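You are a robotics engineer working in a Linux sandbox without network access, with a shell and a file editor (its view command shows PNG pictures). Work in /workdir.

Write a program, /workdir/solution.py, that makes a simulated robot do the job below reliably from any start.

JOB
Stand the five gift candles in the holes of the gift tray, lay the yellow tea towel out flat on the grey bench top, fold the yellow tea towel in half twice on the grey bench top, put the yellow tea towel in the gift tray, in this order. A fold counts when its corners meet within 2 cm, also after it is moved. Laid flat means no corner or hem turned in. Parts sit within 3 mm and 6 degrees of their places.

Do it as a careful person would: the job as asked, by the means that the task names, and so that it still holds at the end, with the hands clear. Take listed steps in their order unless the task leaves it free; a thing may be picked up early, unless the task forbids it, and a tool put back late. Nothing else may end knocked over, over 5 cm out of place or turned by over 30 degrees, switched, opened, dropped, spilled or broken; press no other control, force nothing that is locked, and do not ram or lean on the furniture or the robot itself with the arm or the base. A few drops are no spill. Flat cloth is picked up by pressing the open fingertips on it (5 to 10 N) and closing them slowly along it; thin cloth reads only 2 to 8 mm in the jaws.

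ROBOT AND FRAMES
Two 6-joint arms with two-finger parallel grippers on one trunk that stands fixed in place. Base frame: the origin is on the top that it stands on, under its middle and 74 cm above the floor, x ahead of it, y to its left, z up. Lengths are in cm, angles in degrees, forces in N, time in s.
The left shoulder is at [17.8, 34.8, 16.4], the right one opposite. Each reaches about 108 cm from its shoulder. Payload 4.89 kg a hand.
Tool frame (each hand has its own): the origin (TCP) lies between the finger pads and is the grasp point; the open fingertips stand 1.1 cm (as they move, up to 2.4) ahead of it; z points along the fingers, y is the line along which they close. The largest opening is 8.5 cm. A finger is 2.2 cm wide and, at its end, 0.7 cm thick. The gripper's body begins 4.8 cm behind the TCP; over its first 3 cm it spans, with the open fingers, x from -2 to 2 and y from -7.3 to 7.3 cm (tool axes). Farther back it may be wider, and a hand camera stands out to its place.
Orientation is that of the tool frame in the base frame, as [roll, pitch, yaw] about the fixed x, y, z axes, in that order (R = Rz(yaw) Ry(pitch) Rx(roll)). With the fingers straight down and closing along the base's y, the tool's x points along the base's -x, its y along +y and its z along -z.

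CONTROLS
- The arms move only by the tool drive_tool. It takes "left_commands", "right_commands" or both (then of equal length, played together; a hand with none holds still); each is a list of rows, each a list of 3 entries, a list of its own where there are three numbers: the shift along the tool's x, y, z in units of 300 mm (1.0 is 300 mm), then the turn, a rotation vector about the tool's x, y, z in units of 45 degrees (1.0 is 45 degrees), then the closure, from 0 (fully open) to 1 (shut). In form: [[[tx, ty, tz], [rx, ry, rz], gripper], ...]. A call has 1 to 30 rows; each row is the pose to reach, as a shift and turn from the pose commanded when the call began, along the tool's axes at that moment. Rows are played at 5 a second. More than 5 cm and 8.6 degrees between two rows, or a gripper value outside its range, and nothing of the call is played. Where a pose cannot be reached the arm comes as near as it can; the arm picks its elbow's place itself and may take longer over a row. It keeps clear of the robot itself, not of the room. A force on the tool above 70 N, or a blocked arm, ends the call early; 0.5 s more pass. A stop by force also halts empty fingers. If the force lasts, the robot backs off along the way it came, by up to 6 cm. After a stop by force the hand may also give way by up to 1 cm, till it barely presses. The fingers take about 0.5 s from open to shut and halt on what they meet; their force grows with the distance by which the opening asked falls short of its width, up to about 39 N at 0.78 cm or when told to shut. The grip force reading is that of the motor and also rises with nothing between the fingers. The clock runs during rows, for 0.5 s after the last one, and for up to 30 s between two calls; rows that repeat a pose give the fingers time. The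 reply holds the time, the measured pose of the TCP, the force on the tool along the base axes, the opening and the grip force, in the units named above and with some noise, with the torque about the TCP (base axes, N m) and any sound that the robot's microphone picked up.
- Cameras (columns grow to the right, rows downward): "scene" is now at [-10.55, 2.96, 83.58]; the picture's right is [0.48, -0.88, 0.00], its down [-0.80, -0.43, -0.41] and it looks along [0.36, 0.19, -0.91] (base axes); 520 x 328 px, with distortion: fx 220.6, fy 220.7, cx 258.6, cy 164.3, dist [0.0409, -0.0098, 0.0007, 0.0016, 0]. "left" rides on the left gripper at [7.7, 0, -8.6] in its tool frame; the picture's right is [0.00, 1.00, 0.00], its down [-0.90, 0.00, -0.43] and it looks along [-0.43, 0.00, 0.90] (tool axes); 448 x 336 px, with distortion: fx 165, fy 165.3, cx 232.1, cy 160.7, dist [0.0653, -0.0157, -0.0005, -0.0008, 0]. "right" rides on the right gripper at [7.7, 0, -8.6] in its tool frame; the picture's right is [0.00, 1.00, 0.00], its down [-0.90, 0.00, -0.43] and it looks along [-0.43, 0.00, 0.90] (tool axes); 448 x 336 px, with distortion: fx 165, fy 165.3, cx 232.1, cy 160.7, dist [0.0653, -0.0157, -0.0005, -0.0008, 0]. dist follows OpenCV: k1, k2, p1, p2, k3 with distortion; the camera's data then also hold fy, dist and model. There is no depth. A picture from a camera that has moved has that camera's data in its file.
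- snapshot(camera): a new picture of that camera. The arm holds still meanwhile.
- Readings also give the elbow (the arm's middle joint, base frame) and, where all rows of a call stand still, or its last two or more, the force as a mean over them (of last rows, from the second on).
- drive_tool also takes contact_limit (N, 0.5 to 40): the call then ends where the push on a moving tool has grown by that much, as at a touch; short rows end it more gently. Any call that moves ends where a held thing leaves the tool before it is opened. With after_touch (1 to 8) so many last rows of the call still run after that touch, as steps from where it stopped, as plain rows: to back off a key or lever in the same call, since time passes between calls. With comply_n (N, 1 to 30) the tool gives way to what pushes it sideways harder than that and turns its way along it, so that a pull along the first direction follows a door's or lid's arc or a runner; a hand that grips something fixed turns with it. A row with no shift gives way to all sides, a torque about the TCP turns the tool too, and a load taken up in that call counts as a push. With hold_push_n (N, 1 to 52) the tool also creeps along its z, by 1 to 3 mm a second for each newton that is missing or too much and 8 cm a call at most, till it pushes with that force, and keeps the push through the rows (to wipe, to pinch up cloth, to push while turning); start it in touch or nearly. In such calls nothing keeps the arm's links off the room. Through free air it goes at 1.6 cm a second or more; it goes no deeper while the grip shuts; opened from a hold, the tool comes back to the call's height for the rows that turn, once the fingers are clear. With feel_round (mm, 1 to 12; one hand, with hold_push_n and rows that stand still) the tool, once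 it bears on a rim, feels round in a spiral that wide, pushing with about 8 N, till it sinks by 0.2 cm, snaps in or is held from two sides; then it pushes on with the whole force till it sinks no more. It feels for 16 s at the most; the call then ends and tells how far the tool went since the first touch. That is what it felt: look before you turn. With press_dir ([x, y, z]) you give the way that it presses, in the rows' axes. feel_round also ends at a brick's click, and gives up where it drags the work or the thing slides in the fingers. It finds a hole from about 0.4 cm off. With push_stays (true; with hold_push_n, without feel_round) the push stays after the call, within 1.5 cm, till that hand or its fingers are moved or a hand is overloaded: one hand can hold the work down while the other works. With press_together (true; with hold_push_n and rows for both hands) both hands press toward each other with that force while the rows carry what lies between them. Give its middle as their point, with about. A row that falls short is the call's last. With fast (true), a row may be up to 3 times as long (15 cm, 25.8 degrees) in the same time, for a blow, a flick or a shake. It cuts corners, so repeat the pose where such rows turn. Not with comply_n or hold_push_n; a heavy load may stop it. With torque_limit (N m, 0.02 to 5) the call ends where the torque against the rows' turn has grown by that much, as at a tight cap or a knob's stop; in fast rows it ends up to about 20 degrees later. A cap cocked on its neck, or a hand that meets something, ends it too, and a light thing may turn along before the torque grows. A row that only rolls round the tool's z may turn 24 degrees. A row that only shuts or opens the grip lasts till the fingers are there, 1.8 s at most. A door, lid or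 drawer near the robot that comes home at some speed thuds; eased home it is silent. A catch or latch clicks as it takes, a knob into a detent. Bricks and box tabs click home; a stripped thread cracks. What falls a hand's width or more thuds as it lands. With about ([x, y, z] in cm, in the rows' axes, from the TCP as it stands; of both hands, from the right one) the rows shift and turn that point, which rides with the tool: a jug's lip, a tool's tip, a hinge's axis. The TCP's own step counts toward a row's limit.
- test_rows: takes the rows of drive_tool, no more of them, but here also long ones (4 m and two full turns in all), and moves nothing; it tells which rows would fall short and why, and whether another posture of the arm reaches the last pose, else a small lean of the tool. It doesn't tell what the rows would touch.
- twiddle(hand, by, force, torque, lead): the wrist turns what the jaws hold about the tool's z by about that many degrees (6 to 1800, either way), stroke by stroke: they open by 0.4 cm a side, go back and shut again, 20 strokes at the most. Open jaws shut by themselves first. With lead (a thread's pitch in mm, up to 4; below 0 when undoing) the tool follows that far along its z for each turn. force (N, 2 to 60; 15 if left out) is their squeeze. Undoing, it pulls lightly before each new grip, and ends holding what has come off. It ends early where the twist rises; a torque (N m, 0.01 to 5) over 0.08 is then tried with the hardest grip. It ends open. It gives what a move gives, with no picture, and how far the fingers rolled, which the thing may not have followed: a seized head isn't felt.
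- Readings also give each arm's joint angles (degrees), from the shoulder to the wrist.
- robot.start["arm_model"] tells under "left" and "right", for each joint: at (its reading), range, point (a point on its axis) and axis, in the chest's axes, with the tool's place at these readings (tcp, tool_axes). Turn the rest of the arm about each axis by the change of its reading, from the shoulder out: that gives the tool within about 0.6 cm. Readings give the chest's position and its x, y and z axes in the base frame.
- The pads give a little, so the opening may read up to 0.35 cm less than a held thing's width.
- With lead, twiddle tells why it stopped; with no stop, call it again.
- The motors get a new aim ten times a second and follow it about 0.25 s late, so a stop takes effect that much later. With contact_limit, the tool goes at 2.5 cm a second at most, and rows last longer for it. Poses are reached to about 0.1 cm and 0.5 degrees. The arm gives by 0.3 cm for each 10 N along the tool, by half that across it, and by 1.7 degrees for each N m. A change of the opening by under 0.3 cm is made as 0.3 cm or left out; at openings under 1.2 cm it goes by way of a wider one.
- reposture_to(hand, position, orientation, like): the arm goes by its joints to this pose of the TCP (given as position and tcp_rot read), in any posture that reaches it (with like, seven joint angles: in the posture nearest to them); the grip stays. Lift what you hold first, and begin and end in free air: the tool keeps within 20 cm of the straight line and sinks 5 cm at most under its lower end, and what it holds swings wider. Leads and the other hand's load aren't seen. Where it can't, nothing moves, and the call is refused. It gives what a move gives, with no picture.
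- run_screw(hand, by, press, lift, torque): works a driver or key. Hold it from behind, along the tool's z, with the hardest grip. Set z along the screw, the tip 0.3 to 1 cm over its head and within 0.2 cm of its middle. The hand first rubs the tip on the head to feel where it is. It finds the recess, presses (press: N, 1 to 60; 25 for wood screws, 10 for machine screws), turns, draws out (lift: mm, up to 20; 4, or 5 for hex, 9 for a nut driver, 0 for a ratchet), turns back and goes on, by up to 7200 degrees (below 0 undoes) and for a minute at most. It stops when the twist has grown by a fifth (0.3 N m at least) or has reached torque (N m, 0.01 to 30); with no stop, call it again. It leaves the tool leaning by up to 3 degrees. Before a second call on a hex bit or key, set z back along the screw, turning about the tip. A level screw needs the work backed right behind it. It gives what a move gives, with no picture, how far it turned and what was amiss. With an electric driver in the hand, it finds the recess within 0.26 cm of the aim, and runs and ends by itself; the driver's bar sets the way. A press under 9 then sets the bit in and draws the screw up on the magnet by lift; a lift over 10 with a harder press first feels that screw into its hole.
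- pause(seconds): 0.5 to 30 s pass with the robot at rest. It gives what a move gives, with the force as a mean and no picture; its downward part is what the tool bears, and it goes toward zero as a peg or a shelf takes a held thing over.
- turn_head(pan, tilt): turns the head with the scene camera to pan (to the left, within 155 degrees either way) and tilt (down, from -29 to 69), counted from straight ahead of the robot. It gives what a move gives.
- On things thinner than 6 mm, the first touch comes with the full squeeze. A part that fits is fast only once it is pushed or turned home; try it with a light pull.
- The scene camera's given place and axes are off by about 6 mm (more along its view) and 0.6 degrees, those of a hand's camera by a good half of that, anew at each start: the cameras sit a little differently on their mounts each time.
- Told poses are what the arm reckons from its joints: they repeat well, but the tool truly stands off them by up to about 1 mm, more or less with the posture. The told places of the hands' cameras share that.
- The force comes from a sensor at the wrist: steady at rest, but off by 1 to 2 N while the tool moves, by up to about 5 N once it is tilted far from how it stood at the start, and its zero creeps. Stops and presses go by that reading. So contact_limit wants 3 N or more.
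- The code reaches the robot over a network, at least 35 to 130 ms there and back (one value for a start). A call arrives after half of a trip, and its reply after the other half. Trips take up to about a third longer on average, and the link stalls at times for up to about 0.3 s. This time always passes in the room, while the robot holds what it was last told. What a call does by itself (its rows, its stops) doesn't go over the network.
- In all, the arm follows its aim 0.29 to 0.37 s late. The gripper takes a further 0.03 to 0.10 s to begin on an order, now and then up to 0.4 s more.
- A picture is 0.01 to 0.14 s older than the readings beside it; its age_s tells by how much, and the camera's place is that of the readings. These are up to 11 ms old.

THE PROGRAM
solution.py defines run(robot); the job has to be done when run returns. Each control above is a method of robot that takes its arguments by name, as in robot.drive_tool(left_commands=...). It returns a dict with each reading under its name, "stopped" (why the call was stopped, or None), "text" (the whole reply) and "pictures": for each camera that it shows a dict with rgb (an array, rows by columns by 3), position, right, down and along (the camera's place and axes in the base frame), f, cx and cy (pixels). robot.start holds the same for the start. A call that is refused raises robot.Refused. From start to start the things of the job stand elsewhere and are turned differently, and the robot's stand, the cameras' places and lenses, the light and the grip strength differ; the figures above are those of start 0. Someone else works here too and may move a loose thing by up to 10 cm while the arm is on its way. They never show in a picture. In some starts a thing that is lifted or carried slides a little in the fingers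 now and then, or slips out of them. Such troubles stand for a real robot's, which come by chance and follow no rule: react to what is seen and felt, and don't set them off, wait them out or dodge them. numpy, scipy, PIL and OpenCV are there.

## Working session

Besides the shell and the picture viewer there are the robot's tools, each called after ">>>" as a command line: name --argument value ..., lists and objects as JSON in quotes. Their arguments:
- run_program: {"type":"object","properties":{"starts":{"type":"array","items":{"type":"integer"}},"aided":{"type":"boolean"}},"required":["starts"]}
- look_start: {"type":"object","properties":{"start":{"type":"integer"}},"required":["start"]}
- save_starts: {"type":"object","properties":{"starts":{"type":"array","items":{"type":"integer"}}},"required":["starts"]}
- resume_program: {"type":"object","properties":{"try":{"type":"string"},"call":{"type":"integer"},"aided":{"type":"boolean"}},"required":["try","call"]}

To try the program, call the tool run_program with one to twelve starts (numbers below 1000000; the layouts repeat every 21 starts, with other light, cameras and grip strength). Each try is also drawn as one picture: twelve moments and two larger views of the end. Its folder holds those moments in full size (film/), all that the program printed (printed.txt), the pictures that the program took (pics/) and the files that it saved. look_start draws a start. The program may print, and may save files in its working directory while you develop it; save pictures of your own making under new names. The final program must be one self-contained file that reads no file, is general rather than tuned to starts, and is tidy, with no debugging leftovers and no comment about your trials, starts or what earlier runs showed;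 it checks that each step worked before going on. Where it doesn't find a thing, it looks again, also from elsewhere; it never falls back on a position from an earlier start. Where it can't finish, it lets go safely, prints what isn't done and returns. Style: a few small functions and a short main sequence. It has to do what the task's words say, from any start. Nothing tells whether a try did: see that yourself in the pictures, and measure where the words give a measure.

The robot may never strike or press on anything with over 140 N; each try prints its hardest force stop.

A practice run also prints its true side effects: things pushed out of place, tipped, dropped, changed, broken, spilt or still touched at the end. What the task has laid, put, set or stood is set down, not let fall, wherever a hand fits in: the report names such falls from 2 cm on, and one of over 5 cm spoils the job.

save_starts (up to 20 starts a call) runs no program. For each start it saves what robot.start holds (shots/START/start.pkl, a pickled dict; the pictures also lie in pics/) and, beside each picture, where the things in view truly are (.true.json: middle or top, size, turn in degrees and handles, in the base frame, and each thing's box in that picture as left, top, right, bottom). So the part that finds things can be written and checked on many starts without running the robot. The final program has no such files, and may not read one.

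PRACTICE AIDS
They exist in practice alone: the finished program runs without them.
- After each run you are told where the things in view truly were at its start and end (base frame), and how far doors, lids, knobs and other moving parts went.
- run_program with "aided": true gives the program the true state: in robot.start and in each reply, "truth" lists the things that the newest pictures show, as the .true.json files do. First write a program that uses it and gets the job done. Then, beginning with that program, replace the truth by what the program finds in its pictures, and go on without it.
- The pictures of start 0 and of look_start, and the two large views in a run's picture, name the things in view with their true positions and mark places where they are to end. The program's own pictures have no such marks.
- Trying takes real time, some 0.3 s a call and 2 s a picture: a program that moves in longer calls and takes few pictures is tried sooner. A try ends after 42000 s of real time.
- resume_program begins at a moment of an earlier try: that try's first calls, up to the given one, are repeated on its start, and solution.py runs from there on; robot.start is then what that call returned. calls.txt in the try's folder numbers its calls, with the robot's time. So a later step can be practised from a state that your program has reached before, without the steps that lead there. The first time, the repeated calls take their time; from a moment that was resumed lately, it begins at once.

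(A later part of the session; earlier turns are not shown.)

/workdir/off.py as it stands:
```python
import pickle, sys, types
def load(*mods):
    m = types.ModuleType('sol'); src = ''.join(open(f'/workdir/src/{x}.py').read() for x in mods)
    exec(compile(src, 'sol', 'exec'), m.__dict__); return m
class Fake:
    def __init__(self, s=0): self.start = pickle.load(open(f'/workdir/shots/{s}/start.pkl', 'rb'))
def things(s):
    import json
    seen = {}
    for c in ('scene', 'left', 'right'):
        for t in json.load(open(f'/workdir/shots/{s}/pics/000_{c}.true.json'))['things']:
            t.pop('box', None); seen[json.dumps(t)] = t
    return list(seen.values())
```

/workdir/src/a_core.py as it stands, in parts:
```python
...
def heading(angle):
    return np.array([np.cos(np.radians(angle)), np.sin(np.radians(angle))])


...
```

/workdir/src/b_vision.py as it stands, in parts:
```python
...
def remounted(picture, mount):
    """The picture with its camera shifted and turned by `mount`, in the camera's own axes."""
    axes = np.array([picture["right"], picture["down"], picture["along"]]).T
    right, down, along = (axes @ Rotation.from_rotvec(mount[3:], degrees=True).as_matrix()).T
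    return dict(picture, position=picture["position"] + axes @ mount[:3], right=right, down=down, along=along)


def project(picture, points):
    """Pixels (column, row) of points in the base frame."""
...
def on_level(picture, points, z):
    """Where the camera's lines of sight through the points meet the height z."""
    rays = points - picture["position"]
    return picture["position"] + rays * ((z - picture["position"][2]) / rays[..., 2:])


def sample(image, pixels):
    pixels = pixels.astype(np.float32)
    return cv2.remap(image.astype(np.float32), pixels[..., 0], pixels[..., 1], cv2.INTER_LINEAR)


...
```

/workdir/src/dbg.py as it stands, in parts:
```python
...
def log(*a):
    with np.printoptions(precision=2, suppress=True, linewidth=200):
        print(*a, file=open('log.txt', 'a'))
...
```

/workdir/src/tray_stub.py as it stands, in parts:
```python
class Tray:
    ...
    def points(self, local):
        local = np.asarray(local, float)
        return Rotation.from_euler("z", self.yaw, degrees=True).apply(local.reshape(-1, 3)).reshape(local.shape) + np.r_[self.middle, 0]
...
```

>>> run_program --starts '[22,23,26,28,29,30,31,33,35,38]' --aided true

```text
start 22: the program ran to its end; ended at 38 s after 22 calls; force stops 0; side effects: none; picture: runs/024_start22/film.png
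truly, at the start (base frame, cm): gift tray middle [35.3, 21.2, 1.5], turned -86.0 degrees; gift candle middle [49.9, 48.5, 3.5], turned 97.0 degrees; gift candle middle [43.1, 47.7, 3.5], turned 97.0 degrees; gift candle middle [36.4, 46.8, 3.5], turned 97.0 degrees; gift candle middle [29.6, 46.0, 3.5], turned 97.0 degrees; gift candle middle [23.9, 46.5, 3.5], turned 119.0 degrees; yellow tea towel middle [39.0, -8.9, 2.1], its own corners [[28.8, -15.9, 0.1], [33.8, -7.3, 0.1], [34.6, -0.3, 0.9], [53.5, -11.9, 0.1]], 24% lying open; grey bench top top [15.7, -10.3, 0.0], turned -90.0 degrees; gift tray top [35.1, 24.1, 0.5], turned -86.0 degrees; green t-shirt middle [15.6, 69.3, 3.6], its own corners (two of the hem, then the upper outer ends) [[23.6, 69.0, 0.3], [16.1, 67.1, 0.2], [13.8, 79.3, 0.1], [21.6, 62.2, 0.3]], the middle of its top edge [6.3, 74.7, 0.2], 18% lying open; candle board middle [36.4, 46.8, 0.5], turned 97.0 degrees
truly, at the end (base frame, cm): gift tray middle [35.3, 21.2, 1.5], turned -86.0 degrees; gift candle middle [49.9, 48.5, 3.5], turned 97.0 degrees; gift candle middle [43.1, 47.7, 3.5], turned 97.0 degrees; gift candle middle [36.4, 46.8, 3.5], turned 97.0 degrees; gift candle middle [29.6, 46.0, 3.5], turned 97.0 degrees; gift candle middle [23.9, 46.5, 3.5], turned 119.0 degrees; yellow tea towel middle [39.0, -8.9, 2.1], its own corners [[28.8, -15.9, 0.1], [33.8, -7.3, 0.1], [34.6, -0.3, 0.9], [53.5, -11.9, 0.1]], 24% lying open; grey bench top top [15.7, -10.3, 0.0], turned -90.0 degrees; gift tray top [35.1, 24.1, 0.5], turned -86.0 degrees; candle board middle [36.4, 46.8, 0.5], turned 97.0 degrees; green t-shirt middle [15.6, 69.3, 3.6], its own corners (two of the hem, then the upper outer ends) [[23.6, 69.0, 0.3],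 [16.1, 67.1, 0.2], [13.8, 79.3, 0.1], [21.6, 62.2, 0.3]], the middle of its top edge [6.3, 74.7, 0.2], 18% lying open
truly, parts that move: green mailer right inner wall turns from 90 (shut) to 0 (open) degrees: 0 at the start, 0 to 0 on the way, 0 at the end

start 23: the program ran to its end; ended at 39 s after 24 calls; force stops 0; side effects: none; picture: runs/024_start23/film.png
truly, at the start (base frame, cm): gift tray middle [30.7, 19.1, 1.5], turned -105.0 degrees; gift candle middle [50.9, 45.2, 3.5], turned 90.0 degrees; gift candle middle [44.1, 45.1, 3.5], turned 90.0 degrees; gift candle middle [37.3, 45.1, 3.5], turned 90.0 degrees; gift candle middle [30.1, 53.2, 1.9], turned -1.0 degrees; gift candle middle [23.7, 45.0, 3.5], turned 90.0 degrees; yellow tea towel middle [41.7, -6.7, 2.3], its own corners [[31.6, -13.7, 0.1], [36.7, -5.9, 0.1], [41.2, -0.9, 3.3], [57.3, -9.4, -0.8]], 22% lying open; grey bench top top [15.7, -10.4, 0.0], turned -90.0 degrees; gift tray top [31.5, 21.9, 0.5], turned -105.0 degrees; green t-shirt middle [15.7, 69.3, 3.6], its own corners (two of the hem, then the upper outer ends) [[23.6, 69.0, 0.3], [16.1, 67.1, 0.2], [13.8, 79.3, 0.1], [21.6, 62.2, 0.3]], the middle of its top edge [6.3, 74.6, 0.2], 18% lying open; candle board middle [37.3, 45.1, 0.5], turned 90.0 degrees
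truly, at the end (base frame, cm): gift tray middle [30.7, 19.1, 1.5], turned -105.0 degrees; gift candle middle [50.9, 45.2, 3.5], turned 90.0 degrees; gift candle middle [44.1, 45.1, 3.5], turned 90.0 degrees; gift candle middle [37.3, 45.1, 3.5], turned 90.0 degrees; gift candle middle [30.1, 53.2, 1.9], turned -1.0 degrees; gift candle middle [23.7, 45.0, 3.5], turned 90.0 degrees; yellow tea towel middle [41.7, -6.7, 2.3], its own corners [[31.6, -13.7, 0.1], [36.7, -5.9, 0.1], [41.2, -0.9, 3.3], [57.3, -9.4, -0.8]], 22% lying open; grey bench top top [15.7, -10.4, 0.0], turned -90.0 degrees; gift tray top [31.5, 21.9, 0.5], turned -105.0 degrees; candle board middle [37.3, 45.1, 0.5], turned 90.0 degrees; green t-shirt middle [15.7, 69.3, 3.6], its own corners (two of the hem, then the upper outer ends) [[23.6, 69.0, 0.3], [16.1, 67.1, 0.2], [13.8, 79.3, 0.1], [21.6, 62.2, 0.3]], the middle of its top edge [6.3, 74.6, 0.2], 18% lying open
truly, parts that move: green mailer right inner wall turns from 90 (shut) to 0 (open) degrees: 0 at the start, 0 to 0 on the way, 0 at the end

start 26: the program ran to its end; ended at 43 s after 26 calls; force stops 0; side effects: none; picture: runs/024_start26/film.png
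truly, at the start (base frame, cm): gift tray middle [33.3, 17.2, 1.5], turned -178.0 degrees; gift candle middle [46.8, 50.5, 1.9], turned -2.0 degrees; gift candle middle [39.4, 40.5, 3.5], turned -92.0 degrees; gift candle middle [33.9, 42.6, 3.5], turned 86.0 degrees; gift candle middle [25.1, 40.6, 3.5], turned 159.0 degrees; gift candle middle [19.0, 51.4, 1.9], turned -2.0 degrees; yellow tea towel middle [31.8, -11.0, 2.0], its own corners [[21.5, -17.0, 0.1], [27.8, -9.6, 0.1], [29.3, -3.1, 2.0], [48.8, -14.4, 0.1]], 23% lying open; grey bench top top [15.7, -10.4, 0.0], turned -90.0 degrees; gift tray top [36.2, 17.3, 0.5], turned -178.0 degrees; tealight pack middle [49.2, -46.8, 1.0], turned 93.0 degrees; birthday candle pack middle [41.4, -46.8, 0.9], turned 93.0 degrees; green t-shirt middle [15.7, 69.3, 3.6], its own corners (two of the hem, then the upper outer ends) [[23.6, 69.0, 0.3], [16.1, 67.1, 0.2], [13.8, 79.3, 0.1], [21.6, 62.2, 0.3]], the middle of its top edge [6.3, 74.6, 0.2], 18% lying open; candle board middle [33.9, 42.6, 0.5], turned 86.0 degrees; matchbox middle [33.8, -46.8, 0.8], turned 93.0 degrees; green mailer right inner wall middle [39.5, -58.6, 0.2], turned to 0.0 degrees (shut 90.0, open 0.0); green mailer right front ear middle [48.6, -66.7, 0.2], turned to -0.0 degrees (shut 90.0, open 0.0)
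truly, at the end (base frame, cm): gift tray middle [33.3, 17.2, 1.5], turned -178.0 degrees; gift candle middle [46.8, 50.5, 1.9], turned -2.0 degrees; gift candle middle [39.4, 40.5, 3.5], turned -92.0 degrees; gift candle middle [33.9, 42.6, 3.5], turned 86.0 degrees; gift candle middle [25.1, 40.6, 3.5], turned 159.0 degrees; gift candle middle [19.0, 51.4, 1.9], turned -2.0 degrees; yellow tea towel middle [31.8, -11.0, 2.0], its own corners [[21.5, -17.0, 0.1], [27.8, -9.6, 0.1], [29.3, -3.1, 2.0], [48.8, -14.4, 0.1]], 23% lying open; grey bench top top [15.7, -10.4, 0.0], turned -90.0 degrees; gift tray top [36.2, 17.3, 0.5], turned -178.0 degrees; candle board middle [33.9, 42.6, 0.5], turned 86.0 degrees; green t-shirt middle [15.7, 69.3, 3.6], its own corners (two of the hem, then the upper outer ends) [[23.6, 69.0, 0.3], [16.1, 67.1, 0.2], [13.8, 79.3, 0.1], [21.6, 62.2, 0.3]], the middle of its top edge [6.3, 74.6, 0.2], 18% lying open
truly, parts that move: green mailer right inner wall turns from 90 (shut) to 0 (open) degrees: 0 at the start, 0 to 0 on the way, 0 at the end; green mailer right front ear turns from 90 (shut) to 0 (open) degrees: -0 at the start, -0 to -0 on the way, -0 at the end; green mailer right outer wall turns from 90 (shut) to 0 (open) degrees: -0 at the start, -0 to -0 on the way, -0 at the end; green mailer right back ear turns from 90 (shut) to 0 (open) degrees: 0 at the start, 0 to 0 on the way, 0 at the end; green mailer front wall turns from 90 (shut) to 0 (open) degrees: 0 at the start, 0 to 0 on the way, 0 at the end; green mailer right lid wing turns from 90 (shut) to 0 (open) degrees: 0 at the start, 0 to 0 on the way, 0 at the end

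start 28: the program ran to its end; ended at 39 s after 24 calls; force stops 0; side effects: none; picture: runs/024_start28/film.png
truly, at the start (base frame, cm): gift tray middle [30.9, 15.0, 1.5], turned 129.0 degrees; gift candle middle [51.8, 48.6, 3.5], turned -171.0 degrees; gift candle middle [43.8, 45.7, 3.5], turned 98.0 degrees; gift candle middle [37.1, 44.7, 3.5], turned 98.0 degrees; gift candle middle [30.4, 43.7, 3.5], turned 98.0 degrees; gift candle middle [19.5, 42.5, 3.0], turned -173.0 degrees; yellow tea towel middle [30.2, -16.4, 2.1], its own corners [[18.7, -20.4, 0.1], [26.0, -14.0, 0.1], [28.5, -10.2, 2.6], [48.0, -25.6, 1.9]], 27% lying open; grey bench top top [15.7, -10.4, 0.0], turned -90.0 degrees; gift tray top [32.8, 12.7, 0.5], turned 129.0 degrees; tealight pack middle [49.2, -46.8, 1.0], turned 93.0 degrees; birthday candle pack middle [41.4, -46.8, 0.9], turned 93.0 degrees; matchbox middle [33.8, -46.8, 0.8], turned 93.0 degrees; green t-shirt middle [15.7, 69.3, 3.6], its own corners (two of the hem, then the upper outer ends) [[23.6, 69.0, 0.3], [16.1, 67.1, 0.2], [13.8, 79.3, 0.1], [21.6, 62.2, 0.3]], the middle of its top edge [6.3, 74.6, 0.2], 18% lying open
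truly, at the end (base frame, cm): gift tray middle [30.9, 15.0, 1.5], turned 129.0 degrees; gift candle middle [51.8, 48.6, 3.5], turned -171.0 degrees; gift candle middle [43.8, 45.7, 3.5], turned 98.0 degrees; gift candle middle [37.1, 44.7, 3.5], turned 98.0 degrees; gift candle middle [30.4, 43.7, 3.5], turned 98.0 degrees; gift candle middle [19.5, 42.5, 3.0], turned -173.0 degrees; yellow tea towel middle [30.2, -16.4, 2.1], its own corners [[18.7, -20.4, 0.1], [26.0, -14.0, 0.1], [28.5, -10.2, 2.6], [48.0, -25.6, 1.9]], 27% lying open; grey bench top top [15.7, -10.4, 0.0], turned -90.0 degrees; gift tray top [32.8, 12.7, 0.5], turned 129.0 degrees; candle board middle [37.1, 44.7, 0.5], turned 98.0 degrees; green t-shirt middle [15.7, 69.3, 3.6], its own corners (two of the hem, then the upper outer ends) [[23.6, 69.0, 0.3], [16.1, 67.1, 0.2], [13.8, 79.3, 0.1], [21.6, 62.2, 0.3]], the middle of its top edge [6.3, 74.6, 0.2], 18% lying open
truly, parts that move: green mailer right inner wall turns from 90 (shut) to 0 (open) degrees: 0 at the start, 0 to 0 on the way, 0 at the end; green mailer right wall top turns from 90 (shut) to 0 (open) degrees: 0 at the start, 0 to 0 on the way, 0 at the end; green mailer right front ear turns from 90 (shut) to 0 (open) degrees: -0 at the start, -0 to -0 on the way, -0 at the end; green mailer right outer wall turns from 90 (shut) to 0 (open) degrees: -0 at the start, -0 to -0 on the way, -0 at the end

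start 29: the program ran to its end; ended at 44 s after 28 calls; force stops 0; side effects: none; picture: runs/024_start29/film.png
truly, at the start (base frame, cm): gift tray middle [32.8, 16.5, 1.5], turned 13.0 degrees; gift candle middle [50.1, 51.8, 1.9], turned -178.0 degrees; gift candle middle [43.3, 44.2, 3.5], turned 92.0 degrees; gift candle middle [32.6, 36.3, 1.9], turned -172.0 degrees; gift candle middle [33.3, 46.9, 3.5], turned 30.0 degrees; gift candle middle [18.8, 44.8, 3.0], turned 76.0 degrees; yellow tea towel middle [39.0, -12.2, 1.9], its own corners [[27.7, -14.7, 0.1], [35.7, -9.7, 0.1], [36.9, -3.5, 0.1], [51.8, -25.4, 0.1]], 25% lying open; grey bench top top [15.7, -10.3, 0.0], turned -90.0 degrees; gift tray top [29.9, 15.8, 0.5], turned 13.0 degrees; green t-shirt middle [15.6, 69.3, 3.6], its own corners (two of the hem, then the upper outer ends) [[23.6, 69.0, 0.3], [16.1, 67.1, 0.2], [13.8, 79.3, 0.1], [21.6, 62.2, 0.3]], the middle of its top edge [6.3, 74.7, 0.2], 18% lying open; tealight pack middle [49.2, -46.8, 1.0], turned 93.0 degrees; candle board middle [36.5, 44.0, 0.5], turned 92.0 degrees; birthday candle pack middle [41.4, -46.8, 0.9], turned 93.0 degrees
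truly, at the end (base frame, cm): gift tray middle [32.8, 16.5, 1.5], turned 13.0 degrees; gift candle middle [50.1, 51.8, 1.9], turned -178.0 degrees; gift candle middle [43.3, 44.2, 3.5], turned 92.0 degrees; gift candle middle [32.6, 36.3, 1.9], turned -172.0 degrees; gift candle middle [33.3, 46.9, 3.5], turned 30.0 degrees; gift candle middle [18.8, 44.8, 3.0], turned 76.0 degrees; yellow tea towel middle [39.0, -12.2, 1.9], its own corners [[27.7, -14.7, 0.1], [35.7, -9.7, 0.1], [36.9, -3.5, 0.1], [51.8, -25.4, 0.1]], 25% lying open; grey bench top top [15.7, -10.3, 0.0], turned -90.0 degrees; gift tray top [29.9, 15.8, 0.5], turned 13.0 degrees; candle board middle [36.5, 44.0, 0.5], turned 92.0 degrees; green t-shirt middle [15.6, 69.3, 3.6], its own corners (two of the hem, then the upper outer ends) [[23.6, 69.0, 0.3], [16.1, 67.1, 0.2], [13.8, 79.3, 0.1], [21.6, 62.2, 0.3]], the middle of its top edge [6.3, 74.7, 0.2], 18% lying open
truly, parts that move: green mailer right inner wall turns from 90 (shut) to 0 (open) degrees: 0 at the start, 0 to 0 on the way, 0 at the end; green mailer right wall top turns from 90 (shut) to 0 (open) degrees: 0 at the start, 0 to 0 on the way, 0 at the end; green mailer right front ear turns from 90 (shut) to 0 (open) degrees: -0 at the start, -0 to -0 on the way, -0 at the end; green mailer right outer wall turns from 90 (shut) to 0 (open) degrees: -0 at the start, -0 to -0 on the way, -0 at the end; green mailer right back ear turns from 90 (shut) to 0 (open) degrees: 0 at the start, 0 to 0 on the way, 0 at the end; green mailer right lid wing turns from 90 (shut) to 0 (open) degrees: 0 at the start, 0 to 0 on the way, 0 at the end; green mailer back wall turns from 90 (shut) to 0 (open) degrees: -0 at the start, -0 to -0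 on the way, -0 at the end

start 30: the program ran to its end; ended at 44 s after 30 calls; force stops 0; side effects: none; picture: runs/024_start30/film.png
truly, at the start (base frame, cm): gift tray middle [33.4, 17.9, 1.5], turned 13.0 degrees; gift candle middle [38.5, 52.5, 1.9], turned 4.0 degrees; gift candle middle [41.4, 38.8, 3.1], turned 169.0 degrees; gift candle middle [28.2, 37.3, 1.9], turned -177.0 degrees; gift candle middle [30.1, 46.8, 3.5], turned 93.0 degrees; yellow tea towel middle [33.7, -16.8, 2.0], its own corners [[23.5, -23.9, 0.1], [28.8, -15.7, 0.1], [29.3, -8.9, 0.8], [51.0, -20.7, 0.1]], 23% lying open; grey bench top top [15.7, -10.4, 0.0], turned -90.0 degrees; gift tray top [30.6, 17.2, 0.5], turned 13.0 degrees; candle board middle [35.5, 44.2, 0.5], turned 90.0 degrees; tealight pack middle [49.2, -46.8, 1.0], turned 93.0 degrees; birthday candle pack middle [41.4, -46.8, 0.9], turned 93.0 degrees
truly, at the end (base frame, cm): gift tray middle [33.4, 17.9, 1.5], turned 13.0 degrees; gift candle middle [38.5, 52.5, 1.9], turned 4.0 degrees; gift candle middle [41.4, 38.8, 3.1], turned 169.0 degrees; gift candle middle [28.2, 37.3, 1.9], turned -177.0 degrees; gift candle middle [30.1, 46.8, 3.5], turned 93.0 degrees; gift candle middle [22.8, 53.2, 1.9], turned -8.0 degrees; yellow tea towel middle [33.7, -16.8, 2.0], its own corners [[23.5, -23.9, 0.1], [28.8, -15.7, 0.1], [29.3, -8.9, 0.8], [51.0, -20.7, 0.1]], 23% lying open; grey bench top top [15.7, -10.4, 0.0], turned -90.0 degrees; gift tray top [30.6, 17.2, 0.5], turned 13.0 degrees; candle board middle [35.5, 44.2, 0.5], turned 90.0 degrees; green t-shirt middle [15.7, 69.3, 3.6], its own corners (two of the hem, then the upper outer ends) [[23.6, 69.0, 0.3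], [16.1, 67.1, 0.2], [13.8, 79.3, 0.1], [21.6, 62.2, 0.3]], the middle of its top edge [6.3, 74.6, 0.2], 18% lying open
truly, parts that move: green mailer right inner wall turns from 90 (shut) to 0 (open) degrees: 0 at the start, 0 to 0 on the way, 0 at the end; green mailer right wall top turns from 90 (shut) to 0 (open) degrees: 0 at the start, 0 to 0 on the way, 0 at the end; green mailer right front ear turns from 90 (shut) to 0 (open) degrees: -0 at the start, -0 to -0 on the way, -0 at the end; green mailer right outer wall turns from 90 (shut) to 0 (open) degrees: -0 at the start, -0 to -0 on the way, -0 at the end; green mailer right back ear turns from 90 (shut) to 0 (open) degrees: 0 at the start, 0 to 0 on the way, 0 at the end

start 31: the program ran to its end; ended at 42 s after 28 calls; force stops 0; side effects: none; picture: runs/024_start31/film.png
truly, at the start (base frame, cm): gift tray middle [26.8, 16.3, 1.5], turned 12.0 degrees; gift candle middle [48.6, 44.0, 3.5], turned 86.0 degrees; gift candle middle [41.8, 52.4, 1.9], turned -7.0 degrees; gift candle middle [37.2, 38.1, 3.0], turned -165.0 degrees; gift candle middle [17.5, 56.4, 1.9], turned -115.0 degrees; yellow tea towel middle [40.4, -10.0, 2.1], its own corners [[28.6, -13.4, 0.1], [36.1, -7.0, 0.1], [37.3, -2.3, 0.1], [55.2, -20.2, 0.1]], 25% lying open; grey bench top top [15.7, -10.4, 0.0], turned -90.0 degrees; gift tray top [23.9, 15.7, 0.5], turned 12.0 degrees; candle board middle [35.0, 44.9, 0.5], turned 86.0 degrees
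truly, at the end (base frame, cm): gift tray middle [26.8, 16.3, 1.5], turned 12.0 degrees; gift candle middle [48.6, 44.0, 3.5], turned 86.0 degrees; gift candle middle [41.8, 52.4, 1.9], turned -7.0 degrees; gift candle middle [37.2, 38.1, 3.0], turned -165.0 degrees; gift candle middle [30.1, 42.2, 3.5], turned -142.0 degrees; gift candle middle [17.5, 56.4, 1.9], turned -115.0 degrees; yellow tea towel middle [40.4, -10.0, 2.1], its own corners [[28.6, -13.4, 0.1], [36.1, -7.0, 0.1], [37.3, -2.3, 0.1], [55.2, -20.2, 0.1]], 25% lying open; grey bench top top [15.7, -10.4, 0.0], turned -90.0 degrees; gift tray top [23.9, 15.7, 0.5], turned 12.0 degrees; candle board middle [35.0, 44.9, 0.5], turned 86.0 degrees; green t-shirt middle [15.7, 69.3, 3.6], its own corners (two of the hem, then the upper outer ends) [[23.6, 69.0, 0.3], [16.1, 67.1, 0.2], [13.8, 79.3, 0.1], [21.6, 62.2, 0.3]], the middle of its top edge [6.3, 74.6, 0.2], 18% lying open
truly, parts that move: green mailer right inner wall turns from 90 (shut) to 0 (open) degrees: 0 at the start, 0 to 0 on the way, 0 at the end

start 33: the program ran to its end; ended at 42 s after 26 calls; force stops 0; side effects: none; picture: runs/024_start33/film.png
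truly, at the start (base frame, cm): gift tray middle [31.1, 16.7, 1.5], turned 110.0 degrees; gift candle middle [48.6, 44.9, 3.5], turned 90.0 degrees; gift candle middle [41.8, 44.9, 3.5], turned 90.0 degrees; gift candle middle [35.0, 44.8, 3.5], turned 90.0 degrees; gift candle middle [27.7, 36.9, 1.9], turned -178.0 degrees; gift candle middle [17.5, 47.2, 3.1], turned -131.0 degrees; yellow tea towel middle [34.3, -16.0, 1.7], its own corners [[23.4, -21.2, 0.1], [29.2, -14.3, 0.1], [32.0, 0.5, 0.2], [52.7, -23.8, 0.1]], 30% lying open; grey bench top top [15.7, -10.3, 0.0], turned -90.0 degrees; gift tray top [32.1, 14.0, 0.5], turned 110.0 degrees; tealight pack middle [49.2, -46.8, 1.0], turned 93.0 degrees; green t-shirt middle [15.6, 69.3, 3.6], its own corners (two of the hem, then the upper outer ends) [[23.6, 69.0, 0.3], [16.1, 67.1, 0.2], [13.8, 79.3, 0.1], [21.6, 62.2, 0.3]], the middle of its top edge [6.3, 74.7, 0.2], 18% lying open; birthday candle pack middle [41.4, -46.8, 0.9], turned 93.0 degrees; candle board middle [35.0, 44.8, 0.5], turned 90.0 degrees
truly, at the end (base frame, cm): gift tray middle [31.1, 16.7, 1.5], turned 110.0 degrees; gift candle middle [48.6, 44.9, 3.5], turned 90.0 degrees; gift candle middle [41.8, 44.9, 3.5], turned 90.0 degrees; gift candle middle [35.0, 44.8, 3.5], turned 90.0 degrees; gift candle middle [27.7, 36.9, 1.9], turned -178.0 degrees; gift candle middle [17.5, 47.2, 3.1], turned -131.0 degrees; yellow tea towel middle [34.3, -16.0, 1.7], its own corners [[23.4, -21.2, 0.1], [29.2, -14.3, 0.1], [32.0, 0.5, 0.2], [52.7, -23.8, 0.1]], 30% lying open; grey bench top top [15.7, -10.3, 0.0], turned -90.0 degrees; gift tray top [32.1, 14.0, 0.5], turned 110.0 degrees; candle board middle [35.0, 44.8, 0.5], turned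 90.0 degrees; green t-shirt middle [15.6, 69.3, 3.6], its own corners (two of the hem, then the upper outer ends) [[23.6, 69.0, 0.3], [16.1, 67.1, 0.2], [13.8, 79.3, 0.1], [21.6, 62.2, 0.3]], the middle of its top edge [6.3, 74.7, 0.2], 18% lying open
truly, parts that move: green mailer right inner wall turns from 90 (shut) to 0 (open) degrees: 0 at the start, 0 to 0 on the way, 0 at the end; green mailer right front ear turns from 90 (shut) to 0 (open) degrees: -0 at the start, -0 to -0 on the way, -0 at the end; green mailer right outer wall turns from 90 (shut) to 0 (open) degrees: -0 at the start, -0 to -0 on the way, -0 at the end; green mailer right back ear turns from 90 (shut) to 0 (open) degrees: 0 at the start, 0 to 0 on the way, 0 at the end

start 35: the program ran to its end; ended at 40 s after 24 calls; force stops 0; side effects: none; picture: runs/024_start35/film.png
truly, at the start (base frame, cm): gift tray middle [34.6, 19.3, 1.5], turned 88.0 degrees; gift candle middle [45.5, 45.5, 3.5], turned 93.0 degrees; gift candle middle [38.7, 45.1, 3.5], turned 93.0 degrees; gift candle middle [31.9, 44.8, 3.5], turned 93.0 degrees; gift candle middle [22.2, 41.2, 3.5], turned 132.0 degrees; gift candle middle [19.1, 52.2, 1.9], turned 0.0 degrees; yellow tea towel middle [33.3, -10.8, 1.9], its own corners [[23.7, -18.2, 0.1], [28.9, -9.4, 0.1], [28.8, 2.5, 2.8], [49.8, -11.5, 0.1]], 23% lying open; grey bench top top [15.7, -10.4, 0.0], turned -90.0 degrees; gift tray top [34.5, 16.4, 0.5], turned 88.0 degrees; green t-shirt middle [15.7, 69.3, 3.6], its own corners (two of the hem, then the upper outer ends) [[23.6, 69.0, 0.3], [16.1, 67.1, 0.2], [13.8, 79.3, 0.1], [21.6, 62.2, 0.3]], the middle of its top edge [6.3, 74.6, 0.2], 18% lying open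; candle board middle [31.9, 44.8, 0.5], turned 93.0 degrees; tealight pack middle [49.2, -46.8, 1.0], turned 93.0 degrees; birthday candle pack middle [41.4, -46.8, 0.9], turned 93.0 degrees
truly, at the end (base frame, cm): gift tray middle [34.6, 19.3, 1.5], turned 88.0 degrees; gift candle middle [45.5, 45.5, 3.5], turned 93.0 degrees; gift candle middle [38.7, 45.1, 3.5], turned 93.0 degrees; gift candle middle [31.9, 44.8, 3.5], turned 93.0 degrees; gift candle middle [22.2, 41.2, 3.5], turned 132.0 degrees; gift candle middle [19.1, 52.2, 1.9], turned 0.0 degrees; yellow tea towel middle [33.3, -10.8, 1.9], its own corners [[23.7, -18.2, 0.1], [28.9, -9.4, 0.1], [28.8, 2.5, 2.8], [49.8, -11.5, 0.1]], 23% lying open; grey bench top top [15.7, -10.4, 0.0], turned -90.0 degrees; gift tray top [34.5, 16.4, 0.5], turned 88.0 degrees; candle board middle [31.9, 44.8, 0.5], turned 93.0 degrees; green t-shirt middle [15.7, 69.3, 3.6], its own corners (two of the hem, then the upper outer ends) [[23.6, 69.0, 0.3], [16.1, 67.1, 0.2], [13.8, 79.3, 0.1], [21.6, 62.2, 0.3]], the middle of its top edge [6.3, 74.6, 0.2], 18% lying open
truly, parts that move: green mailer right inner wall turns from 90 (shut) to 0 (open) degrees: 0 at the start, 0 to 0 on the way, 0 at the end; green mailer right front ear turns from 90 (shut) to 0 (open) degrees: -0 at the start, -0 to -0 on the way, -0 at the end; green mailer right lid wing turns from 90 (shut) to 0 (open) degrees: 0 at the start, 0 to 0 on the way, 0 at the end

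start 38: the program ran to its end; ended at 41 s after 24 calls; force stops 0; side effects: none; picture: runs/024_start38/film.png
truly, at the start (base frame, cm): gift tray middle [30.2, 19.7, 1.5], turned 101.0 degrees; gift candle middle [48.8, 44.6, 3.5], turned 90.0 degrees; gift candle middle [42.0, 44.5, 3.5], turned 90.0 degrees; gift candle middle [35.7, 52.6, 1.9], turned -178.0 degrees; gift candle middle [27.7, 43.7, 3.5], turned 142.0 degrees; gift candle middle [21.6, 44.4, 3.5], turned 90.0 degrees; yellow tea towel middle [32.2, -14.5, 2.0], its own corners [[21.5, -19.4, 0.1], [27.7, -12.0, 0.1], [30.4, 1.9, 0.1], [48.7, -18.0, 0.1]], 24% lying open; grey bench top top [15.7, -10.3, 0.0], turned -90.0 degrees; gift tray top [30.8, 16.8, 0.5], turned 101.0 degrees; green t-shirt middle [15.6, 69.3, 3.6], its own corners (two of the hem, then the upper outer ends) [[23.6, 69.0, 0.3], [16.1, 67.1, 0.2], [13.8, 79.3, 0.1], [21.6, 62.2, 0.3]], the middle of its top edge [6.3, 74.7, 0.2], 18% lying open; candle board middle [35.2, 44.5, 0.5], turned 90.0 degrees; tealight pack middle [49.2, -46.8, 1.0], turned 93.0 degrees
truly, at the end (base frame, cm): gift tray middle [30.2, 19.7, 1.5], turned 101.0 degrees; gift candle middle [48.8, 44.6, 3.5], turned 90.0 degrees; gift candle middle [42.0, 44.5, 3.5], turned 90.0 degrees; gift candle middle [35.7, 52.6, 1.9], turned -178.0 degrees; gift candle middle [27.7, 43.7, 3.5], turned 142.0 degrees; gift candle middle [21.6, 44.4, 3.5], turned 90.0 degrees; yellow tea towel middle [32.2, -14.5, 2.0], its own corners [[21.5, -19.4, 0.1], [27.7, -12.0, 0.1], [30.4, 1.9, 0.1], [48.7, -18.0, 0.1]], 24% lying open; grey bench top top [15.7, -10.3, 0.0], turned -90.0 degrees; gift tray top [30.8, 16.8, 0.5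], turned 101.0 degrees; candle board middle [35.2, 44.5, 0.5], turned 90.0 degrees; green t-shirt middle [15.6, 69.3, 3.6], its own corners (two of the hem, then the upper outer ends) [[23.6, 69.0, 0.3], [16.1, 67.1, 0.2], [13.8, 79.3, 0.1], [21.6, 62.2, 0.3]], the middle of its top edge [6.3, 74.7, 0.2], 18% lying open
truly, parts that move: green mailer right inner wall turns from 90 (shut) to 0 (open) degrees: 0 at the start, 0 to 0 on the way, 0 at the end; green mailer right wall top turns from 90 (shut) to 0 (open) degrees: 0 at the start, 0 to 0 on the way, 0 at the end; green mailer right front ear turns from 90 (shut) to 0 (open) degrees: -0 at the start, -0 to -0 on the way, -0 at the end; green mailer right outer wall turns from 90 (shut) to 0 (open) degrees: -0 at the start, -0 to -0 on the way, -0 at the end
```

```bash
cd /workdir; grep -h '!!\|no view' runs/024_*/log.txt | cut -c1-150 | head; cat > ds.py <<'E'
import pickle, glob, numpy as np, cv2
DS={int(f.split('start')[1].split('/')[0]):pickle.load(open(f,'rb')) for f in sorted(glob.glob('/workdir/runs/024_*/views.pkl'))}
def true(D,name):
    return list({tuple(t['centre']):t for p in D.values() if p for t in p['truth'] if t['name']==name and 'centre' in t}.values())
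def sheet(ims,cols,scale=1,f='/workdir/v/a.png'):
    ims=[cv2.resize(np.clip(np.dstack([i]*3) if i.ndim==2 else i,0,255).astype(np.uint8),None,fx=scale,fy=scale,interpolation=cv2.INTER_CUBIC if scale>1 else cv2.INTER_AREA) for i in ims]
    h,w=max(i.shape[0] for i in ims),max(i.shape[1] for i in ims); W=np.zeros((-(-len(ims)//cols)*h,cols*w,3),np.uint8)
    for k,i in enumerate(ims): W[k//cols*h:k//cols*h+i.shape[0],k%cols*w:k%cols*w+i.shape[1]]=i
    cv2.imwrite(f,W[...,::-1])
E
python3 -c "
from ds import *
sheet([DS[s][k]['rgb'] for s,ks in ((29,('A','L0','B')),(31,('C','D','c0')),(26,('L2','R1','c1'))) for k in ks],3)"
```

```text
Traceback (most recent call last):
  File "<string>", line 3, in <module>
    sheet([DS[s][k]['rgb'] for s,ks in ((29,('A','L0','B')),(31,('C','D','c0')),(26,('L2','R1','c1'))) for k in ks],3)
           ~~~~~^^^
KeyError: 'c0'
```

View /workdir/v/a.png

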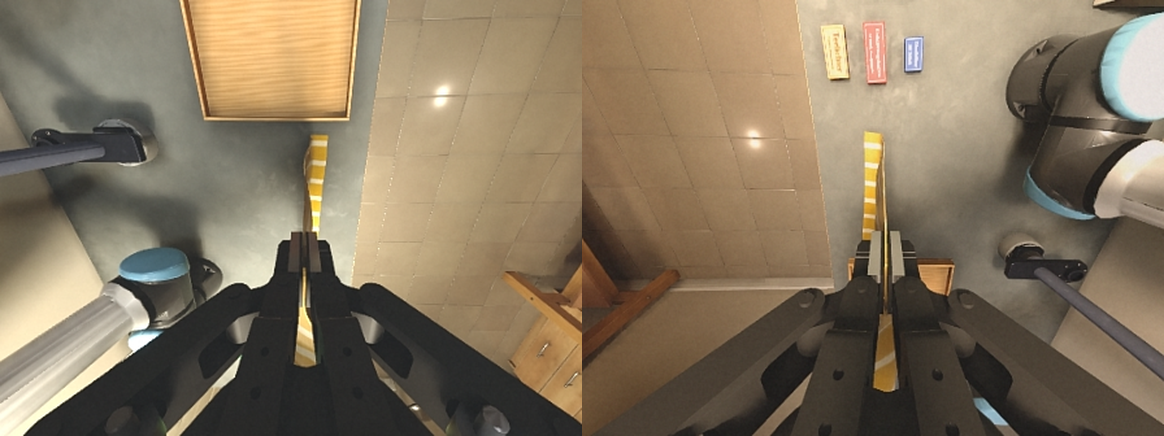

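```bash
cd /workdir && python3 -c "
from ds import *
sheet([DS[s][k]['rgb'][:240] for s,ks in ((29,('A','L0','B')),(31,('C','D','c2')),(26,('L2','R1','c0')),(33,('B','D','c4'))) for k in ks],3)"
```

```text
(no output)
```

View /workdir/v/a.png

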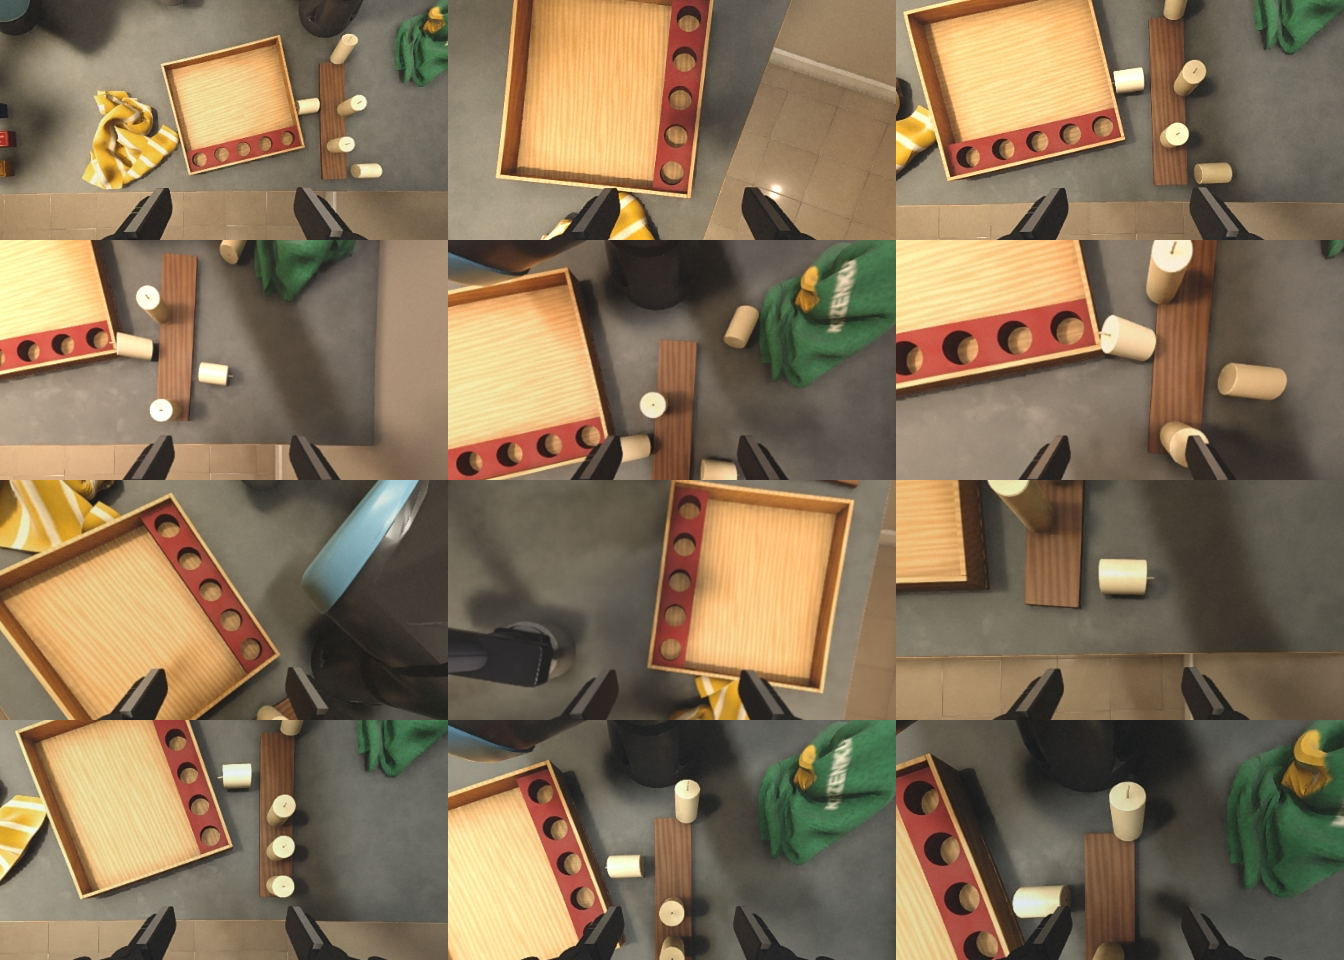

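```bash
cd /workdir && cat > /tmp/cal.py <<'E'
import sys; sys.path.insert(0,'/workdir')
from ds import *
import off
from scipy import optimize
from numpy.linalg import norm
m=off.load('a_core','dbg','b_vision','tray_stub')
g=np.stack(np.meshgrid(*[np.arange(-2.7,2.71,0.15)]*2,indexing='ij'),-1).reshape(-1,2); g=g[norm(g,axis=1)<2.7]
def resid(p,c,r,top,bot=0.5,blur=1.0):
    pts=np.insert(g+c,2,top,axis=1); rgb=m.sample(p['rgb'],m.project(p,pts)[None])[0]
    w=blur*0.5*norm(p['position']-pts[0])/165
    a=1/(1+np.exp((norm(g,axis=1)-r)/w)); b=1/(1+np.exp((norm(m.on_level(p,pts,bot)[:,:2]-c,axis=1)-r)/w))
    A=np.stack([1-a,a-np.minimum(a,b),np.minimum(a,b)],1)
    return (A@np.linalg.solve(A.T@A+1e-3*np.eye(3),A.T@rgb)-rgb).ravel()/rgb.mean()
for s,D in DS.items():
    t=true(D,'gift tray')[0]; ps=[D[k] for k in ('A','L0','L1','L2')]
    for p in ps: p['rgb']=p['rgb'].astype(np.float32)
    def f(v):
        tray=m.Tray(v[:2],v[2]); out=[v[3:9]/0.35*0.3]
        for p in ps:
            q=m.remounted(p,v[3:9])
            for k in range(-2,3): out.append(resid(q,tray.points([11.5,k*v[9],0])[:2],v[10],v[11]))
        return np.concatenate(out)
    def jac(v): return np.stack([(f(v+e)-f(v-e))/0.06 for e in np.eye(len(v))*0.03],1)
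    v=optimize.least_squares(f,np.r_[t['centre'][:2],t['yaw'],np.zeros(6),6,2.08,2.4],jac,max_nfev=15).x
    d=v[:2]-t['centre'][:2]
    print(s,np.round([d@m.heading(v[2]),d@m.heading(v[2]+90),v[2]-t['yaw']],2),v[3:9].round(2),v[9:].round(2))
E
python3 /tmp/cal.py
```

```text
22 [-0.07  0.02  0.07] [ 0.25  0.2  -0.04 -0.41 -0.06  0.22] [6.22 1.94 2.16]
23 [-0.2   0.01 -0.56] [ 0.46 -0.14 -0.06 -0.49 -0.84  0.72] [6.04 1.89 2.13]
26 [ 0.1   0.22 -1.66] [ 0.57  0.14 -0.3  -0.49 -0.5   2.17] [6.14 1.95 1.82]
28 [ 0.04  0.03 -0.27] [ 0.02  0.16  0.01 -0.17 -0.23  0.37] [6.22 1.96 2.15]
29 [-0.02  0.02  0.34] [-0.02  0.28  0.65  0.35  0.12  0.27] [6.14 1.93 2.32]
30 [ 0.   -0.07  0.01] [ 0.35 -0.12  0.02 -0.35 -0.19  0.  ] [6.16 1.93 2.4 ]
31 [-0.02  0.12 -0.28] [ 0.23 -0.77  0.17 -0.37 -0.52  0.24] [6.07 1.9  2.42]
33 [ 0.09  0.01 -0.47] [ 0.08 -0.02 -0.38 -0.31  0.12  0.17] [6.15 1.92 2.15]
35 [ 0.02 -0.04 -0.03] [ 0.02  0.51  0.29  0.24 -0.56  0.17] [6.24 1.96 2.1 ]
38 [-0.   0.  -0.1] [ 0.04  0.13 -0.31  0.04  0.18  0.02] [6.19 1.94 2.23]
```

```bash
cd /workdir && cat > /tmp/cal2.py <<'E'
exec(open('/tmp/cal.py').read().split('for s,D in')[0])
def h3(p,c,top,r=2.0):
    best=min((c+d for d in np.stack(np.meshgrid(*[np.arange(-1.2,1.3,0.6)]*2),-1).reshape(-1,2)),key=lambda x:(resid(p,x,r,top,blur=2)**2).sum())
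    return optimize.minimize(lambda x:(resid(p,x,r,top)**2).sum(),best,method='Nelder-Mead',options=dict(initial_simplex=best+[[0,0],[.3,0],[0,.3]],xatol=.01,fatol=1)).x
ang=m.heading(np.arange(0,360,10)).T
def ring(p,c,top,r=2.05):
    def score(cs):
        a,b=(m.sample(p['rgb'],m.project(p,np.insert(cs[:,None]+(r+e)*ang,2,top,axis=-1))) for e in (-.2,.2))
        red=np.median(b,axis=1,keepdims=True)
        da,db=(np.minimum(norm(x-red,axis=-1)/norm(red,axis=-1),0.4) for x in (a,b))
        return (da-db).mean(1)
    for st in (0.3,0.08,0.02):
        cs=c+np.stack(np.meshgrid(*[np.arange(-4,5)*st]*2),-1).reshape(-1,2); c=cs[score(cs).argmax()]
    return c
def patch(p,c,top):
    for _ in range(3):
        rgb=m.sample(p['rgb'],m.project(p,np.insert(g+c,2,top,axis=1))[None])[0]+3
        v=np.log(rgb[:,1]**2/rgb[:,0]/rgb[:,2]); lo,hi=np.percentile(v,(35,85)); w=np.clip((v-lo)/(hi-lo)*2.5-.75,0,1)
        c=c+w@g/w.sum()
    return c
for name,fn,tops in (('h3',h3,(2.1,2.3,2.5)),('ring',ring,(2.1,2.3,2.5)),('patch',patch,(1.2,1.5))):
  for top in tops:
    E=[]
    for s,D in DS.items():
        t=true(D,'gift tray')[0]; ps=[D[k] for k in ('A','L0','L1','L2','B','R0','R1','R2')]
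        holes=lambda v:m.Tray(v[:2],v[2]).points([[11.5,k*6.16,top] for k in range(-2,3)])
        v0=np.r_[t['centre'][:2],t['yaw'],np.zeros(12)]
        px=[m.project(p,np.array([[*fn(p,h[:2],top),top] for h in holes(v0)])) for p in ps]
        f=lambda v:np.concatenate([v[3:]/0.35]+[(m.project(m.remounted(p,v[3:9] if p['hand']=='left' else v[9:]),holes(v))-q).ravel()/0.4 for p,q in zip(ps,px)])
        r=optimize.least_squares(f,v0,loss='soft_l1'); v=r.x; d=v[:2]-t['centre'][:2]
        E.append([d@m.heading(v[2]),d@m.heading(v[2]+90),v[2]-t['yaw'],np.median(abs(r.fun[12:]))*.4,*v[3:9]])
    E=np.array(E); print(name,top,'mean',E.mean(0).round(2),'sd',E.std(0).round(2))
E
python3 /tmp/cal2.py
```

```text
h3 2.1 mean [-0.01 -0.03  0.08  0.17  0.1   0.01  0.02 -0.18  0.05  0.11] sd [0.05 0.07 0.21 0.07 0.17 0.23 0.37 0.21 0.21 0.25]
h3 2.3 mean [-0.01 -0.02  0.06  0.15  0.11  0.   -0.05 -0.18  0.03  0.11] sd [0.05 0.05 0.23 0.04 0.18 0.23 0.37 0.19 0.25 0.24]
h3 2.5 mean [-0.01 -0.02  0.06  0.15  0.11 -0.   -0.18 -0.2   0.02  0.1 ] sd [0.05 0.06 0.24 0.04 0.2  0.23 0.38 0.19 0.25 0.25]
ring 2.1 mean [-0.02 -0.02  0.02  0.16  0.1   0.04  0.32 -0.15  0.06  0.13] sd [0.03 0.05 0.22 0.03 0.22 0.22 0.35 0.19 0.27 0.21]
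ring 2.3 mean [-0.02 -0.02  0.    0.16  0.09  0.04  0.11 -0.14  0.07  0.14] sd [0.02 0.06 0.24 0.04 0.22 0.22 0.36 0.19 0.26 0.21]
ring 2.5 mean [-0.03 -0.02  0.01  0.15  0.1   0.03 -0.09 -0.16  0.06  0.12] sd [0.02 0.06 0.24 0.04 0.22 0.22 0.36 0.2  0.27 0.21]<string>:13: RuntimeWarning: invalid value encountered in divide
/tmp/cal2.py:10: RuntimeWarning: divide by zero encountered in divide
  da,db=(np.minimum(norm(x-red,axis=-1)/norm(red,axis=-1),0.4) for x in (a,b))
/tmp/cal2.py:10: RuntimeWarning: invalid value encountered in divide
  da,db=(np.minimum(norm(x-red,axis=-1)/norm(red,axis=-1),0.4) for x in (a,b))
/tmp/cal2.py:18: RuntimeWarning: divide by zero encountered in divide
  v=np.log(rgb[:,1]**2/rgb[:,0]/rgb[:,2]); lo,hi=np.percentile(v,(35,85)); w=np.clip((v-lo)/(hi-lo)*2.5-.75,0,1)
/tmp/cal2.py:18: RuntimeWarning: invalid value encountered in divide
  v=np.log(rgb[:,1]**2/rgb[:,0]/rgb[:,2]); lo,hi=np.percentile(v,(35,85)); w=np.clip((v-lo)/(hi-lo)*2.5-.75,0,1)
Traceback (most recent call last):
  File "/tmp/cal2.py", line 30, in <module>
    r=optimize.least_squares(f,v0,loss='soft_l1'); v=r.x; d=v[:2]-t['centre'][:2]
ValueError: Residuals are not finite in the initial point.
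```

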